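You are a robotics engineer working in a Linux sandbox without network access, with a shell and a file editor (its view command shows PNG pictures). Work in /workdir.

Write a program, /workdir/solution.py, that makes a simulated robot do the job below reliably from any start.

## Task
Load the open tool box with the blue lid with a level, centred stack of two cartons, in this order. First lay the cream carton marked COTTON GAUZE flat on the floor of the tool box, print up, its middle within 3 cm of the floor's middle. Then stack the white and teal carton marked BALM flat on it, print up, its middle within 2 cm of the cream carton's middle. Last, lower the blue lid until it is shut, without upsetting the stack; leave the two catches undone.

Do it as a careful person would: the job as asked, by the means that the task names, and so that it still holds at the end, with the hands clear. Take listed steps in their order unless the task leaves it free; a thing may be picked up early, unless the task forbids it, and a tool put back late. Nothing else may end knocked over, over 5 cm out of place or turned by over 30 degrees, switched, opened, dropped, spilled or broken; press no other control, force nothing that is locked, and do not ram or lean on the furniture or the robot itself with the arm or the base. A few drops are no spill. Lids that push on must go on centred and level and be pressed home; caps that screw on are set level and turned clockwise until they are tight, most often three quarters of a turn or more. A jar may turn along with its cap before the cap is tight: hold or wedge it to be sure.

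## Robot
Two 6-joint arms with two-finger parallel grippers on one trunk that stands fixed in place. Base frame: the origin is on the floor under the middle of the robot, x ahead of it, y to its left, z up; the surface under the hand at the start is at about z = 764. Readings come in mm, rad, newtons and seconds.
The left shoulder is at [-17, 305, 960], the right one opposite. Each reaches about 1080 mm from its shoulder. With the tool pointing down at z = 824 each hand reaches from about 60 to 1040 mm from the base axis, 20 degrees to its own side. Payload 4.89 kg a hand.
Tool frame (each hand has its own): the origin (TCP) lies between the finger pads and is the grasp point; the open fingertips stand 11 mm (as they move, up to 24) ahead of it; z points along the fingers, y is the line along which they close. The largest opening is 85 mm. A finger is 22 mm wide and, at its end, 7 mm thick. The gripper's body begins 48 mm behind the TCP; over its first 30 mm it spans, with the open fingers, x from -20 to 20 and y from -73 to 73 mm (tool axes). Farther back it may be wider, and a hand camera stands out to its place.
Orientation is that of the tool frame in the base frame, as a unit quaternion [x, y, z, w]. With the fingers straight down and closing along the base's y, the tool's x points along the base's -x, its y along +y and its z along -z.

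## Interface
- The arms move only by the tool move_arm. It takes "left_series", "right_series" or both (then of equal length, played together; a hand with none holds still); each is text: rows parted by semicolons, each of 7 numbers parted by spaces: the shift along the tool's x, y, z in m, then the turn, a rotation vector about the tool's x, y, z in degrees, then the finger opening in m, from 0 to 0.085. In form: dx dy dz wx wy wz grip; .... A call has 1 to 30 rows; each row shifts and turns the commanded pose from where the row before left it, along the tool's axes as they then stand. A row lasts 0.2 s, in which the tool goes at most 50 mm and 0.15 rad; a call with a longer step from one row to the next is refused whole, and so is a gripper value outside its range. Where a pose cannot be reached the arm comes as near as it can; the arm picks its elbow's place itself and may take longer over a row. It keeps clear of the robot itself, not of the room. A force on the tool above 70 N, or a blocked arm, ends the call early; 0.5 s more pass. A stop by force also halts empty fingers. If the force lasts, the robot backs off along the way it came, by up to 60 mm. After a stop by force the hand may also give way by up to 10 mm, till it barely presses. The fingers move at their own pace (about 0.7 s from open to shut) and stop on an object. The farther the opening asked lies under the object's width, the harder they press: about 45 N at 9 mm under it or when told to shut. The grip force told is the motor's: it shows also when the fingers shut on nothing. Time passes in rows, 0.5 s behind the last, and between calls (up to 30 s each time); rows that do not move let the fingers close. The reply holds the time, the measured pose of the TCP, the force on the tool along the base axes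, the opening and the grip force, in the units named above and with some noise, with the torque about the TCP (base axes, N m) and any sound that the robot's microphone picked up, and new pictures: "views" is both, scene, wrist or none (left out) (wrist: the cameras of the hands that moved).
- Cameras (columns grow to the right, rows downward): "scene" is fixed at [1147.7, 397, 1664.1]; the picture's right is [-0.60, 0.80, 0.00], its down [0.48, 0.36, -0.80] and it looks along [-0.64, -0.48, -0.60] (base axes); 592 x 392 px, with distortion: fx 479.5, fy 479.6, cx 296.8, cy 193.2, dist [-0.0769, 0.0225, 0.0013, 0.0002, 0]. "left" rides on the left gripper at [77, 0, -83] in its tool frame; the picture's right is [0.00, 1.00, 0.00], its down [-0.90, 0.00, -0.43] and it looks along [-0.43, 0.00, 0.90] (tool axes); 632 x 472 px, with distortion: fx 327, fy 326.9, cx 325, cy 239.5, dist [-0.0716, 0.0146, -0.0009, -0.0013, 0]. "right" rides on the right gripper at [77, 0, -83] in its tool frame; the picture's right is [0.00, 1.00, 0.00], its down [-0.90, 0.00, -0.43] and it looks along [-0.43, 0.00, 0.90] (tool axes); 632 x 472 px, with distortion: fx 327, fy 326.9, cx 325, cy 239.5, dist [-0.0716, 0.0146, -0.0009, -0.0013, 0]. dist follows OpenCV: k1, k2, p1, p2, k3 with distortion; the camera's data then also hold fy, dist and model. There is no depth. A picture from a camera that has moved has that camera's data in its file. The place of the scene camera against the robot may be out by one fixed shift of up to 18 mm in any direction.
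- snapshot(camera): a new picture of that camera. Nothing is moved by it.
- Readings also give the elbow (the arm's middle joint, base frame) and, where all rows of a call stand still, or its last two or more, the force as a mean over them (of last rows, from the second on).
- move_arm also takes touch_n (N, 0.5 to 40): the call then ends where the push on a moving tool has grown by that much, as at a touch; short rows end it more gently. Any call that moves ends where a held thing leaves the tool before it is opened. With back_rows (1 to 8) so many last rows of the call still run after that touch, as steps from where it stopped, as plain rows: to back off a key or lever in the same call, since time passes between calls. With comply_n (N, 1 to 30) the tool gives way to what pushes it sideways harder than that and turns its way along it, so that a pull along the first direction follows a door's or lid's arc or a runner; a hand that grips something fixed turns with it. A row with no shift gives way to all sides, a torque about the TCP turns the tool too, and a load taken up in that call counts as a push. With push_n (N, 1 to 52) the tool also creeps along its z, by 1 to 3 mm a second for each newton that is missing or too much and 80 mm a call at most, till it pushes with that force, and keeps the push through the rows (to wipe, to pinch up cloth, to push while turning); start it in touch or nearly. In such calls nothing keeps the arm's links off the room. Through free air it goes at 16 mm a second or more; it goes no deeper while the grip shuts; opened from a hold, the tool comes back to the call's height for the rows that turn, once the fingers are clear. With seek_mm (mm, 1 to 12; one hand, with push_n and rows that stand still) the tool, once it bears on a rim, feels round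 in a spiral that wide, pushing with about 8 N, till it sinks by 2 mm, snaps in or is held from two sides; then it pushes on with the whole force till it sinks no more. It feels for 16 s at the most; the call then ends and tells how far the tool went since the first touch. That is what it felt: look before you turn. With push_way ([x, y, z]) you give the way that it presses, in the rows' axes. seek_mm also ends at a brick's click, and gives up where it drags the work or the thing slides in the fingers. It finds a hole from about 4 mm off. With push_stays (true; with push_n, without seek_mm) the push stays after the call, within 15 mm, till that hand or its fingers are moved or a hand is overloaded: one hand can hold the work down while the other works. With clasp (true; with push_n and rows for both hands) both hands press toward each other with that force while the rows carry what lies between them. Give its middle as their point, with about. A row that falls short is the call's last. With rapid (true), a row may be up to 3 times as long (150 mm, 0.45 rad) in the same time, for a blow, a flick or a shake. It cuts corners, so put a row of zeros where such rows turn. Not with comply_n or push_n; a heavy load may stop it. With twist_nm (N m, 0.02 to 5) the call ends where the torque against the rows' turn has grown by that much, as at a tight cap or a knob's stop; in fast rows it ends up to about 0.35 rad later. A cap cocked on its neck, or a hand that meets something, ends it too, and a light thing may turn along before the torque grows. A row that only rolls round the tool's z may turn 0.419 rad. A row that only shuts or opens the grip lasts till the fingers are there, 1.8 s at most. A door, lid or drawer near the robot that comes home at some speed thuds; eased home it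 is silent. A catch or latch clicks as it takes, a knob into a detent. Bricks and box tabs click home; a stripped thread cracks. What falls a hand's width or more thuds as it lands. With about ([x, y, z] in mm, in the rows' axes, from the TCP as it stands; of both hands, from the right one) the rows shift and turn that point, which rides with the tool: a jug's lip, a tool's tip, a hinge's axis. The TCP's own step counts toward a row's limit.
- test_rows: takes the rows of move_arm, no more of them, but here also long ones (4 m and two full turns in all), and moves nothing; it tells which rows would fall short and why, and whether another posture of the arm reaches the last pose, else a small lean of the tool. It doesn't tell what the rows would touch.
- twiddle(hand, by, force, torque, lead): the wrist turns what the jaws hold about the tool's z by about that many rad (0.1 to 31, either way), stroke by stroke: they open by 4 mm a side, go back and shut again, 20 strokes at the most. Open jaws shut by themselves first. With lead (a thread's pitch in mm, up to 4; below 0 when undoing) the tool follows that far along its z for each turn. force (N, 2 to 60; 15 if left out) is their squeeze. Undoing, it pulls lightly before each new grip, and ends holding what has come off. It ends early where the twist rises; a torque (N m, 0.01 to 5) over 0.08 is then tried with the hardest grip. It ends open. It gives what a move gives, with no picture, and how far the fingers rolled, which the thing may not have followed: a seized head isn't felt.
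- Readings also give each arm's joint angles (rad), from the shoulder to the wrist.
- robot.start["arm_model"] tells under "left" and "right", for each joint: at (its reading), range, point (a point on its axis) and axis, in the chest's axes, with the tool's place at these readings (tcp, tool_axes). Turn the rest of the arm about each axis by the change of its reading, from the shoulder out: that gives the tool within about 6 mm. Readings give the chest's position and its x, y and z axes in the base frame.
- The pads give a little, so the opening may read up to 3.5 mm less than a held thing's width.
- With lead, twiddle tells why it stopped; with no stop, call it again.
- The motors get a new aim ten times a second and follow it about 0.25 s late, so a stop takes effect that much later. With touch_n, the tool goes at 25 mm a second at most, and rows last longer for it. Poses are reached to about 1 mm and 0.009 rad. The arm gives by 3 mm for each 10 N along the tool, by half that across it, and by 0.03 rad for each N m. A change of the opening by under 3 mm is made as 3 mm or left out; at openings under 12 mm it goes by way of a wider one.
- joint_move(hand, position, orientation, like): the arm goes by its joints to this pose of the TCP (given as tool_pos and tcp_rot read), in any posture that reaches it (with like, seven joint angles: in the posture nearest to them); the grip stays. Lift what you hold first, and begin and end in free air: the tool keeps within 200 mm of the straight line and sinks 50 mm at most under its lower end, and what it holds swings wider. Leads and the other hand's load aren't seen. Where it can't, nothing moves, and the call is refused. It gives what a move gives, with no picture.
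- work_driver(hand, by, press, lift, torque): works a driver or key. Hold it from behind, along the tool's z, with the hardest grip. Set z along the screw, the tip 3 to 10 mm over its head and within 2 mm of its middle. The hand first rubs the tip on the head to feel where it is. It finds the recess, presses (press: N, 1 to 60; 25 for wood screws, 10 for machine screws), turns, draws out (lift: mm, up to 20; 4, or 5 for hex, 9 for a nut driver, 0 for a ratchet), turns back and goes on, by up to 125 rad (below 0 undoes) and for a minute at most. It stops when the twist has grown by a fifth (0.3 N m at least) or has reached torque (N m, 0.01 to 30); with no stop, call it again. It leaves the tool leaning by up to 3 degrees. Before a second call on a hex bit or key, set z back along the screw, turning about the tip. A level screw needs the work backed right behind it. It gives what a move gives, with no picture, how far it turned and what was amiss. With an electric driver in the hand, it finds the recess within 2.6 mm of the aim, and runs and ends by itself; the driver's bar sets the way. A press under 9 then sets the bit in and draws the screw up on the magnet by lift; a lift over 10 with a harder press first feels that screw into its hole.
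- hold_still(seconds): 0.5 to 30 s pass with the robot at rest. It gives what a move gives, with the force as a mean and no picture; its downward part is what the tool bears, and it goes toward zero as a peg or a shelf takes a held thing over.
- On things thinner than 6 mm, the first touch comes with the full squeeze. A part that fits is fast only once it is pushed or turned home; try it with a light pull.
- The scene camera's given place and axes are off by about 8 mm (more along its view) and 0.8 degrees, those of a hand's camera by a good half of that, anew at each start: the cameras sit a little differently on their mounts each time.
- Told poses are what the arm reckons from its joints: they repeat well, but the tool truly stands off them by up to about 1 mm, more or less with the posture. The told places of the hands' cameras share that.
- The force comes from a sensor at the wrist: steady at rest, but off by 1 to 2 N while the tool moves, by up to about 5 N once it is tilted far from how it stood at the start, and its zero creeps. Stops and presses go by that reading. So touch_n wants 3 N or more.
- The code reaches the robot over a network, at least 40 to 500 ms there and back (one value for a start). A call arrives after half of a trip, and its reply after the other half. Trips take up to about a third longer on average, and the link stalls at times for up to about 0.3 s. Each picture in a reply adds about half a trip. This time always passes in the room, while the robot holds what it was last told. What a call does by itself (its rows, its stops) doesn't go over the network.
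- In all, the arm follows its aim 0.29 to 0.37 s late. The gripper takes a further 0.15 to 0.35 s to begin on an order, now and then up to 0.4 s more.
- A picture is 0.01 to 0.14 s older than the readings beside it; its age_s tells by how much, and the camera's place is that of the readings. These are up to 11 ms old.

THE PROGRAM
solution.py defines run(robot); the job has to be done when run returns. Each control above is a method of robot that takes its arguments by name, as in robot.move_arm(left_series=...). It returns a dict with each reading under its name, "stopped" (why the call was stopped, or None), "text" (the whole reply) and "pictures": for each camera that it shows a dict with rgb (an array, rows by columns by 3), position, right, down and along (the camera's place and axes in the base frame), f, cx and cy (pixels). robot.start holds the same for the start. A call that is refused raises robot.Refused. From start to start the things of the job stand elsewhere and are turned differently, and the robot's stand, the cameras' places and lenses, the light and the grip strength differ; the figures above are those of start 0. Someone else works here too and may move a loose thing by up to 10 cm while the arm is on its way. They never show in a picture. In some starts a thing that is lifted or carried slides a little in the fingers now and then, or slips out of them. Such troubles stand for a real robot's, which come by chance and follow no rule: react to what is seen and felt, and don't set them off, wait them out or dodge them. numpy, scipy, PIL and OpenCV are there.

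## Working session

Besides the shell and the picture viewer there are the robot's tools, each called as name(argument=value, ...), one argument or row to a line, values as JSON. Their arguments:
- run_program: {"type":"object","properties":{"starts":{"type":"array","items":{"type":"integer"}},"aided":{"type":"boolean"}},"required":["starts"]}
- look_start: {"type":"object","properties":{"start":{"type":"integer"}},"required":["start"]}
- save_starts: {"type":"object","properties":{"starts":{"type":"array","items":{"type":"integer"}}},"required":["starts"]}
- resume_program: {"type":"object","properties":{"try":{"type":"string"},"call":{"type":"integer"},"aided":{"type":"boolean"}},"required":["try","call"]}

Start 0 reads:
time_s: 0.0
left_tool_pos: [385.9, 41.6, 1203.5]
left_tcp_rot: [0.0, 1.0, 0.0, 0.0]
left_wrist_force: [0.0, 0.0, 0.0]
left_torque: [0.0, 0.0, 0.0]
left_opening: 85.2
left_gripper_force: 0.1
left_joint angles: [0.588, -0.016, 0.0, 1.431, 1.415, 1.571, 0.588]
left_elbow: [51.0, 418.1, 1385.1]
right_tool_pos: [413.2, -233.0, 1257.6]
right_tcp_rot: [0.0, 1.0, 0.0, 0.0]
right_wrist_force: [0.0, 0.0, 0.0]
right_torque: [0.0, 0.0, 0.0]
right_opening: 85.2
right_gripper_force: 0.0
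right_joint angles: [0.145, -0.225, 0.0, 1.471, 1.246, 1.571, 0.145]
right_elbow: [-35.1, -426.8, 1373.9]
chest position: [-0.1, 0.1, 960.0]
chest axes: [[1.0, -0.0002, 0.0], [0.0002, 1.0, 0.0], [0.0, 0.0, 1.0]]
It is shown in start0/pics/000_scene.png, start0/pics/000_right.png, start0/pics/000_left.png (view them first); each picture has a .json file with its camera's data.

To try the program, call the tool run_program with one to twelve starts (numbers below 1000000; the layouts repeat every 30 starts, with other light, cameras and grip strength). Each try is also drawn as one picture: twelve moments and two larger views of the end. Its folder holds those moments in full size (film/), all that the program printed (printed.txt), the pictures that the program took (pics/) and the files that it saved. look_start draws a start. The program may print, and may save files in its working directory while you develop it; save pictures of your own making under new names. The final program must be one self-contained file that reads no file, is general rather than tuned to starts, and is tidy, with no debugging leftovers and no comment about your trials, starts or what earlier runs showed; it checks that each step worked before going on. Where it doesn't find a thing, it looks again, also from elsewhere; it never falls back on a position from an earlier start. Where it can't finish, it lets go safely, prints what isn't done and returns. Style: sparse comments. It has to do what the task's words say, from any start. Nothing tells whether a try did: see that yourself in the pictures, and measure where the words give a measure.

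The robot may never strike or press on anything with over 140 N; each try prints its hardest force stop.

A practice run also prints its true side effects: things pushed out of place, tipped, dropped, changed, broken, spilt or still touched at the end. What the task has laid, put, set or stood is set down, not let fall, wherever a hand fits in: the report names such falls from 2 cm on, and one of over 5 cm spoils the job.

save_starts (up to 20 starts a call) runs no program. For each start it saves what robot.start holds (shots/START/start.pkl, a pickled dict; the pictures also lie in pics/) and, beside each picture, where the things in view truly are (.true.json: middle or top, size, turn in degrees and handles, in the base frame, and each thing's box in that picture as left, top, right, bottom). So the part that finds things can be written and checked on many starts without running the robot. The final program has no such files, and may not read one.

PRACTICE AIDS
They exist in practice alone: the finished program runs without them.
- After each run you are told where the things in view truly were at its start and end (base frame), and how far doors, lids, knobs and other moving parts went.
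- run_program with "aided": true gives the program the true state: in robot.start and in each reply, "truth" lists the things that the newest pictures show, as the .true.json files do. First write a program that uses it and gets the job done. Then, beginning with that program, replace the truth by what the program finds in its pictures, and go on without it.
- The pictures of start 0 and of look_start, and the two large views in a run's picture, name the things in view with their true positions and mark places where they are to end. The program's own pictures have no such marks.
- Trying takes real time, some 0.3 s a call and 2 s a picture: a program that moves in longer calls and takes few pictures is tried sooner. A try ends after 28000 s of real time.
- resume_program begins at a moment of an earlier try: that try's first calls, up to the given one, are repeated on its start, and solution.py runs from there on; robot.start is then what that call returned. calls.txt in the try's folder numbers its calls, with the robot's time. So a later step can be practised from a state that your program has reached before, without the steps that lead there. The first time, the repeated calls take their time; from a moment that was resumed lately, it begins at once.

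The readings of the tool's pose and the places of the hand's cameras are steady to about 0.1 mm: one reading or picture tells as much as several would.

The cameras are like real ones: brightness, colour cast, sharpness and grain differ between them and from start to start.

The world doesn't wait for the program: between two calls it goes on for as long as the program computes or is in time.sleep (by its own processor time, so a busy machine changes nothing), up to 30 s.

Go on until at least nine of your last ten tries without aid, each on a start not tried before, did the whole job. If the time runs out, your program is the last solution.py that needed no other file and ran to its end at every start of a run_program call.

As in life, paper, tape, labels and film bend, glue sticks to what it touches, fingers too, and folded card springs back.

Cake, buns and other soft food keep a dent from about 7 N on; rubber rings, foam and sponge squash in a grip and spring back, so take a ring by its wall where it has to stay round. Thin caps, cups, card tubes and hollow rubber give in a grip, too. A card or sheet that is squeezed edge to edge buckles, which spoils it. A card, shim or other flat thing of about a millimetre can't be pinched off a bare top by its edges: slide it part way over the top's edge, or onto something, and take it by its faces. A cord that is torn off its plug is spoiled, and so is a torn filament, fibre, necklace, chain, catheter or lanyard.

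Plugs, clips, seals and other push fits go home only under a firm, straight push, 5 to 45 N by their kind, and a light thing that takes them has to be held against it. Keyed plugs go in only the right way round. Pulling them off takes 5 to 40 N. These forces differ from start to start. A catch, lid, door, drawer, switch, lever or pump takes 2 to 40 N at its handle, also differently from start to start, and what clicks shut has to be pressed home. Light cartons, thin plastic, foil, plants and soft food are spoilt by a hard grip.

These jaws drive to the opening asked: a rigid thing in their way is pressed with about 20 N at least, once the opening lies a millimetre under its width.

```bash
cd /workdir; ls -laR . | head -50; cat start0/pics/*.json; nproc; python3 -c "import cv2, scipy, numpy; print(cv2.__version__, scipy.__version__, numpy.__version__)"; pip list 2>/dev/null
```

```text
.:
total 16
drwxr-xr-x  4 agent agent 4096 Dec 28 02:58 .
drwxr-xr-x 22 root  root  4096 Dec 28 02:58 ..
drwxr-xr-x  2 agent agent 4096 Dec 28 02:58 pics
drwxr-xr-x  3 agent agent 4096 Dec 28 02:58 start0

./pics:
total 8
drwxr-xr-x 2 agent agent 4096 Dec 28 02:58 .
drwxr-xr-x 4 agent agent 4096 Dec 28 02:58 ..

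./start0:
total 12
drwxr-xr-x 3 agent agent 4096 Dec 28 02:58 .
drwxr-xr-x 4 agent agent 4096 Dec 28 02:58 ..
drwxr-xr-x 2 agent agent 4096 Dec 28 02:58 pics

./start0/pics:
total 1196
drwxr-xr-x 2 agent agent   4096 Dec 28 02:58 .
drwxr-xr-x 3 agent agent   4096 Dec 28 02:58 ..
-rw-r--r-- 1 agent agent    272 Jan  1  1970 000_left.json
-rw-r--r-- 1 agent agent 401719 Jan  1  1970 000_left.png
-rw-r--r-- 1 agent agent    275 Jan  1  1970 000_right.json
-rw-r--r-- 1 agent agent 451813 Jan  1  1970 000_right.png
-rw-r--r-- 1 agent agent    275 Jan  1  1970 000_scene.json
-rw-r--r-- 1 agent agent 340128 Jan  1  1970 000_scene.png
{"position": [308.6, 42.9, 1286.6], "right": [-0.0006, 1.0, 0.0002], "down": [0.9028, 0.0004, 0.4301], "along": [0.4301, 0.0004, -0.9028], "f": 327.0, "cx": 325.0, "cy": 239.5, "fy": 326.9, "dist": [-0.0716, 0.0146, -0.0009, -0.0013, 0], "model": "radial", "age_s": 0.035}{"position": [336.3, -233.0, 1340.1], "right": [-0.0004, 1.0, -0.0002], "down": [0.9024, 0.0005, 0.4309], "along": [0.4309, 0.0001, -0.9024], "f": 327.0, "cx": 325.0, "cy": 239.5, "fy": 326.9, "dist": [-0.0716, 0.0146, -0.0009, -0.0013, 0], "model": "radial", "age_s": 0.023}{"position": [1147.7, 397.0, 1664.1], "right": [-0.5996, 0.8003, 0.0], "down": [0.4773, 0.3576, -0.8027], "along": [-0.6424, -0.4813, -0.5964], "f": 479.5, "cx": 296.8, "cy": 193.2, "fy": 479.6, "dist": [-0.0769, 0.0225, 0.0013, 0.0002, 0], "model": "radial", "age_s": 0.023}2
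4.12.0 1.16.1 2.3.5
```

View /workdir/start0/pics/000_scene.png

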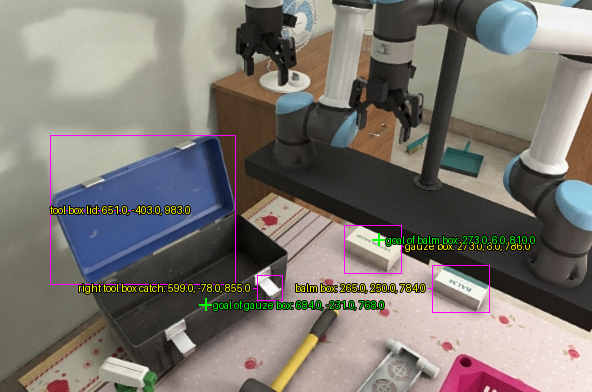

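View /workdir/start0/pics/000_left.png

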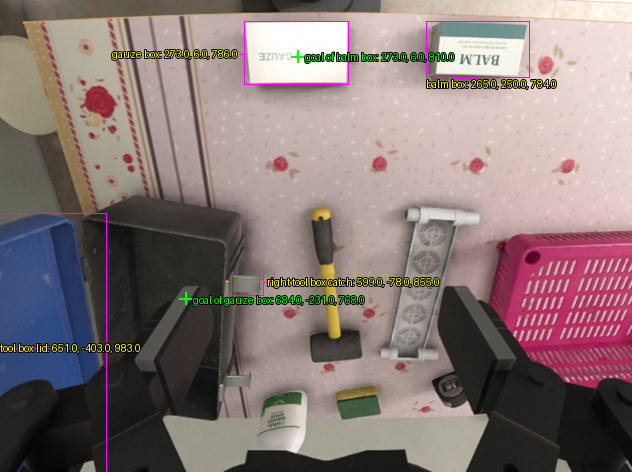

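View /workdir/start0/pics/000_right.png

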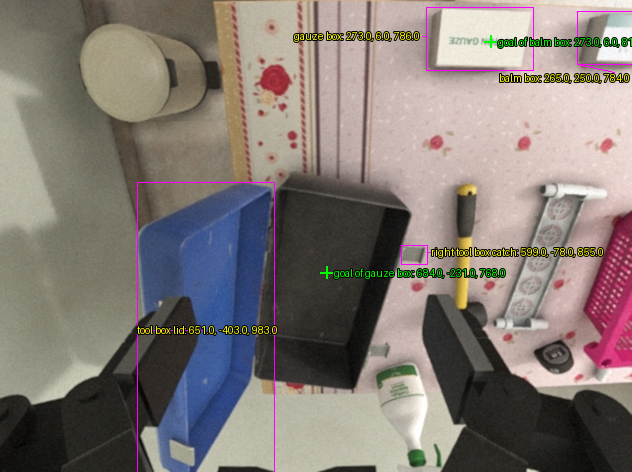

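save_starts(
  starts=[0,1,2,3,4,5,6,7,8,9,10,11,12,13,14,15,16,17,18,19],
)

```text
shots/0: start.pkl, pics/000_scene.true.json, pics/000_right.true.json, pics/000_left.true.json
shots/1: start.pkl, pics/000_scene.true.json, pics/000_right.true.json, pics/000_left.true.json
shots/2: start.pkl, pics/000_scene.true.json, pics/000_right.true.json, pics/000_left.true.json
shots/3: start.pkl, pics/000_scene.true.json, pics/000_right.true.json, pics/000_left.true.json
shots/4: start.pkl, pics/000_scene.true.json, pics/000_right.true.json, pics/000_left.true.json
shots/5: start.pkl, pics/000_scene.true.json, pics/000_right.true.json, pics/000_left.true.json
shots/6: start.pkl, pics/000_scene.true.json, pics/000_right.true.json, pics/000_left.true.json
shots/7: start.pkl, pics/000_scene.true.json, pics/000_right.true.json, pics/000_left.true.json
shots/8: start.pkl, pics/000_scene.true.json, pics/000_right.true.json, pics/000_left.true.json
shots/9: start.pkl, pics/000_scene.true.json, pics/000_right.true.json, pics/000_left.true.json
shots/10: start.pkl, pics/000_scene.true.json, pics/000_right.true.json, pics/000_left.true.json
shots/11: start.pkl, pics/000_scene.true.json, pics/000_right.true.json, pics/000_left.true.json
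shots/12: start.pkl, pics/000_scene.true.json, pics/000_right.true.json, pics/000_left.true.json
shots/13: start.pkl, pics/000_scene.true.json, pics/000_right.true.json, pics/000_left.true.json
shots/14: start.pkl, pics/000_scene.true.json, pics/000_right.true.json, pics/000_left.true.json
shots/15: start.pkl, pics/000_scene.true.json, pics/000_right.true.json, pics/000_left.true.json
shots/16: start.pkl, pics/000_scene.true.json, pics/000_right.true.json, pics/000_left.true.json
shots/17: start.pkl, pics/000_scene.true.json, pics/000_right.true.json, pics/000_left.true.json
shots/18: start.pkl, pics/000_scene.true.json, pics/000_right.true.json, pics/000_left.true.json
shots/19: start.pkl, pics/000_scene.true.json, pics/000_right.true.json, pics/000_left.true.json
```

```bash
cd /workdir; ls shots/0 shots/0/pics; cat shots/0/pics/*.true.json; python3 -c "
import pickle
d=pickle.load(open('shots/0/start.pkl','rb'))
for k,v in d.items():
    if k=='pictures':
        for c,p in v.items(): print(c,{a:(b if a!='rgb' else b.shape) for a,b in p.items()})
    else: print(k,repr(v))
"
```

```text
shots/0:
pics
start.pkl

shots/0/pics:
000_left.json
000_left.png
000_left.true.json
000_right.json
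000_right.png
000_right.true.json
000_scene.json
000_scene.png
000_scene.true.json
{"time_s": 0.0, "things": [{"name": "gauze box", "centre": [273.0, 6.0, 786.0], "size": [130.0, 72.0, 45.0], "yaw": -90.0, "tilt": 0, "foot_top_z": [764.0, 809.0], "box": [244, 21, 348, 84]}, {"name": "tool box", "top": [684.0, -231.0, 768.0], "size": [374.0, 182.0], "yaw": 169.0}, {"name": "balm box", "centre": [265.0, 250.0, 784.0], "size": [115.0, 62.0, 40.0], "yaw": -90.0, "tilt": 0, "foot_top_z": [764.0, 804.0], "box": [426, 21, 529, 77]}, {"name": "tool box lid", "centre": [651.0, -403.0, 983.0], "handles": [[653.0, -395.0, 1093.0]], "moves": "turns", "axis": [0.98, -0.19, 0.0], "pivot": [664.0, -335.0, 888.0], "now": 105.0, "shut_open": [0.0, 105.0], "box": [-7, 213, 106, 486]}, {"name": "right tool box catch", "centre": [599.0, -78.0, 855.0], "handles": [[602.0, -62.0, 846.0]], "moves": "turns", "axis": [-0.98, 0.19, 0.0], "pivot": [594.0, -105.0, 867.0], "now": 100.0, "shut_open": [0.0, 100.0], "box": [231, 275, 263, 295]}]}{"time_s": 0.0, "things": [{"name": "gauze box", "centre": [273.0, 6.0, 786.0], "size": [130.0, 72.0, 45.0], "yaw": -90.0, "tilt": 0, "foot_top_z": [764.0, 809.0], "box": [426, 7, 533, 70]}, {"name": "tool box", "top": [684.0, -231.0, 768.0], "size": [374.0, 182.0], "yaw": 169.0}, {"name": "balm box", "centre": [265.0, 250.0, 784.0], "size": [115.0, 62.0, 40.0], "yaw": -90.0, "tilt": 0, "foot_top_z": [764.0, 804.0], "box": [577, 11, 651, 64]}, {"name": "tool box lid", "centre": [651.0, -403.0, 983.0], "handles": [[653.0, -395.0, 1093.0]], "moves": "turns", "axis": [0.98, -0.19, 0.0], "pivot": [664.0, -335.0, 888.0], "now": 105.0, "shut_open": [0.0, 105.0], "box": [137, 182, 274, 484]}, {"name": "right tool box catch", "centre": [599.0, -78.0, 855.0], "handles":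 [[602.0, -62.0, 846.0]], "moves": "turns", "axis": [-0.98, 0.19, 0.0], "pivot": [594.0, -105.0, 867.0], "now": 100.0, "shut_open": [0.0, 100.0], "box": [401, 245, 427, 264]}]}{"time_s": 0.0, "things": [{"name": "gauze box", "centre": [273.0, 6.0, 786.0], "size": [130.0, 72.0, 45.0], "yaw": -90.0, "tilt": 0, "foot_top_z": [764.0, 809.0], "box": [344, 225, 401, 273]}, {"name": "tool box", "top": [684.0, -231.0, 768.0], "size": [374.0, 182.0], "yaw": 169.0}, {"name": "balm box", "centre": [265.0, 250.0, 784.0], "size": [115.0, 62.0, 40.0], "yaw": -90.0, "tilt": 0, "foot_top_z": [764.0, 804.0], "box": [432, 265, 489, 312]}, {"name": "tool box lid", "centre": [651.0, -403.0, 983.0], "handles": [[653.0, -395.0, 1093.0]], "moves": "turns", "axis": [0.98, -0.19, 0.0], "pivot": [664.0, -335.0, 888.0], "now": 105.0, "shut_open": [0.0, 105.0], "box": [50, 135, 235, 284]}, {"name": "right tool box catch", "centre": [599.0, -78.0, 855.0], "handles": [[602.0, -62.0, 846.0]], "moves": "turns", "axis": [-0.98, 0.19, 0.0], "pivot": [594.0, -105.0, 867.0], "now": 100.0, "shut_open": [0.0, 100.0], "box": [257, 275, 282, 300]}]}stopped None
text 'time_s: 0.0\nleft_tool_pos: [385.9, 41.6, 1203.5]\nleft_tcp_rot: [0.0, 1.0, 0.0, 0.0]\nleft_wrist_force: [0.0, 0.0, 0.0]\nleft_torque: [0.0, 0.0, 0.0]\nleft_opening: 85.2\nleft_gripper_force: 0.1\nleft_joint angles: [0.588, -0.016, 0.0, 1.431, 1.415, 1.571, 0.588]\nleft_elbow: [51.0, 418.1, 1385.1]\nright_tool_pos: [413.2, -233.0, 1257.6]\nright_tcp_rot: [0.0, 1.0, 0.0, 0.0]\nright_wrist_force: [0.0, 0.0, 0.0]\nright_torque: [0.0, 0.0, 0.0]\nright_opening: 85.2\nright_gripper_force: 0.0\nright_joint angles: [0.145, -0.225, 0.0, 1.471, 1.246, 1.571, 0.145]\nright_elbow: [-35.1, -426.8, 1373.9]\nchest position: [-0.1, 0.1, 960.0]\nchest axes: [[1.0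, -0.0002, 0.0], [0.0002, 1.0, 0.0], [0.0, 0.0, 1.0]]'
time_s 0.0
left_tool_pos [385.9, 41.6, 1203.5]
left_tcp_rot [0.0, 1.0, 0.0, 0.0]
left_wrist_force [0.0, 0.0, 0.0]
left_torque [0.0, 0.0, 0.0]
left_opening 85.2
left_gripper_force 0.1
left_joint angles [0.588, -0.016, 0.0, 1.431, 1.415, 1.571, 0.588]
left_elbow [51.0, 418.1, 1385.1]
right_tool_pos [413.2, -233.0, 1257.6]
right_tcp_rot [0.0, 1.0, 0.0, 0.0]
right_wrist_force [0.0, 0.0, 0.0]
right_torque [0.0, 0.0, 0.0]
right_opening 85.2
right_gripper_force 0.0
right_joint angles [0.145, -0.225, 0.0, 1.471, 1.246, 1.571, 0.145]
right_elbow [-35.1, -426.8, 1373.9]
chest position [-0.1, 0.1, 960.0]
chest axes [[1.0, -0.0002, 0.0], [0.0002, 1.0, 0.0], [0.0, 0.0, 1.0]]
scene {'position': array([1147.7,  397. , 1664.1]), 'right': array([-0.5996,  0.8003,  0.    ]), 'down': array([ 0.4773,  0.3576, -0.8027]), 'along': array([-0.6424, -0.4813, -0.5964]), 'f': 479.5, 'cx': 296.8, 'cy': 193.2, 'fy': 479.6, 'dist': array([-0.0769,  0.0225,  0.0013,  0.0002,  0.    ]), 'model': 'radial', 'age_s': 0.023, 'rgb': (392, 592, 3)}
right {'position': array([ 336.3, -233. , 1340.1]), 'right': array([-4.e-04,  1.e+00, -2.e-04]), 'down': array([9.024e-01, 5.000e-04, 4.309e-01]), 'along': array([ 4.309e-01,  1.000e-04, -9.024e-01]), 'f': 327.0, 'cx': 325.0, 'cy': 239.5, 'fy': 326.9, 'dist': array([-0.0716,  0.0146, -0.0009, -0.0013,  0.    ]), 'model': 'radial', 'age_s': 0.023, 'rgb': (472, 632, 3)}
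left {'position': array([ 308.6,   42.9, 1286.6]), 'right': array([-6.e-04,  1.e+00,  2.e-04]), 'down': array([9.028e-01, 4.000e-04, 4.301e-01]), 'along': array([ 4.301e-01,  4.000e-04, -9.028e-01]), 'f': 327.0, 'cx': 325.0, 'cy': 239.5, 'fy': 326.9, 'dist': array([-0.0716,  0.0146, -0.0009, -0.0013,  0.    ]), 'model': 'radial', 'age_s': 0.035, 'rgb': (472, 632, 3)}
arm_model {'left': {'at': [0.58783, -0.01501, 0.0, 1.4303, 1.41511, 1.57062, 0.58748], 'range': [[-2.96706, 2.96706], [-1.65806, 1.95477], [0.0, 0.0], [0.03491, 2.86234], [-1.15192, 4.76475], [-2.96706, 2.96706], [-3.05433, 3.05433]], 'point': [[60.0, 420.0, 0.0], [-16.5, 305.2, 0.0], [-16.5, 305.2, 0.0], [50.8, 417.7, 425.0], [373.1, 202.9, 485.6], [302.7, 97.3, 485.6], [385.9, 41.8, 385.6]], 'axis': [[0.0, 0.0, -1.0], [0.5545, 0.8322, 0.0], [0.0, 0.0, 0.0], [0.5545, 0.8322, 0.0], [-0.5545, -0.8322, 0.0], [0.8322, -0.5545, -0.0003], [0.0003, -0.0001, 1.0]], 'slides': [False, False, False, False, False, False, False], 'tcp': [385.8, 41.8, 243.5], 'tool_axes': [[-1.0, 0.0004, 0.0003], [0.0004, 1.0, 0.0001], [-0.0003, 0.0001, -1.0]]}, 'right': {'at': [0.14504, -0.2255, 0.0, 1.47079, 1.24582, 1.5708, 0.14556], 'range': [[-2.96706, 2.96706], [-1.65806, 1.95477], [0.0, 0.0], [0.03491, 2.86234], [-1.15192, 4.76475], [-2.96706, 2.96706], [-3.05433, 3.05433]], 'point': [[60.0, -420.0, 0.0], [40.1, -283.5, 0.0], [40.1, -283.5, 0.0], [-35.1, -426.8, 414.2], [332.4, -373.1, 539.6], [314.1, -247.5, 539.6], [413.1, -233.0, 439.6]], 'axis': [[0.0, 0.0, 1.0], [-0.1446, 0.9895, 0.0], [0.0, 0.0, 0.0], [-0.1446, 0.9895, 0.0], [0.1446, -0.9895, 0.0], [-0.9895, -0.1446, -0.0005], [0.0005, 0.0, -1.0]], 'slides': [False, False, False, False, False, False, False], 'tcp': [413.1, -233.0, 297.6], 'tool_axes': [[-1.0, 0.0005, -0.0005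], [0.0005, 1.0, 0.0], [0.0005, 0.0, -1.0]]}}
```

save_starts(
  starts=[20,21,22,23,24,25,26,27,28,29,30,31,32,33,34,35,36,37,38,39],
)

```text
shots/20: start.pkl, pics/000_scene.true.json, pics/000_right.true.json, pics/000_left.true.json
shots/21: start.pkl, pics/000_scene.true.json, pics/000_right.true.json, pics/000_left.true.json
shots/22: start.pkl, pics/000_scene.true.json, pics/000_right.true.json, pics/000_left.true.json
shots/23: start.pkl, pics/000_scene.true.json, pics/000_right.true.json, pics/000_left.true.json
shots/24: start.pkl, pics/000_scene.true.json, pics/000_right.true.json, pics/000_left.true.json
shots/25: start.pkl, pics/000_scene.true.json, pics/000_right.true.json, pics/000_left.true.json
shots/26: start.pkl, pics/000_scene.true.json, pics/000_right.true.json, pics/000_left.true.json
shots/27: start.pkl, pics/000_scene.true.json, pics/000_right.true.json, pics/000_left.true.json
shots/28: start.pkl, pics/000_scene.true.json, pics/000_right.true.json, pics/000_left.true.json
shots/29: start.pkl, pics/000_scene.true.json, pics/000_right.true.json, pics/000_left.true.json
shots/30: start.pkl, pics/000_scene.true.json, pics/000_right.true.json, pics/000_left.true.json
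shots/31: start.pkl, pics/000_scene.true.json, pics/000_right.true.json, pics/000_left.true.json
shots/32: start.pkl, pics/000_scene.true.json, pics/000_right.true.json, pics/000_left.true.json
shots/33: start.pkl, pics/000_scene.true.json, pics/000_right.true.json, pics/000_left.true.json
shots/34: start.pkl, pics/000_scene.true.json, pics/000_right.true.json, pics/000_left.true.json
shots/35: start.pkl, pics/000_scene.true.json, pics/000_right.true.json, pics/000_left.true.json
shots/36: start.pkl, pics/000_scene.true.json, pics/000_right.true.json, pics/000_left.true.json
shots/37: start.pkl, pics/000_scene.true.json, pics/000_right.true.json, pics/000_left.true.json
shots/38: start.pkl, pics/000_scene.true.json, pics/000_right.true.json, pics/000_left.true.json
shots/39: start.pkl, pics/000_scene.true.json, pics/000_right.true.json, pics/000_left.true.json
```

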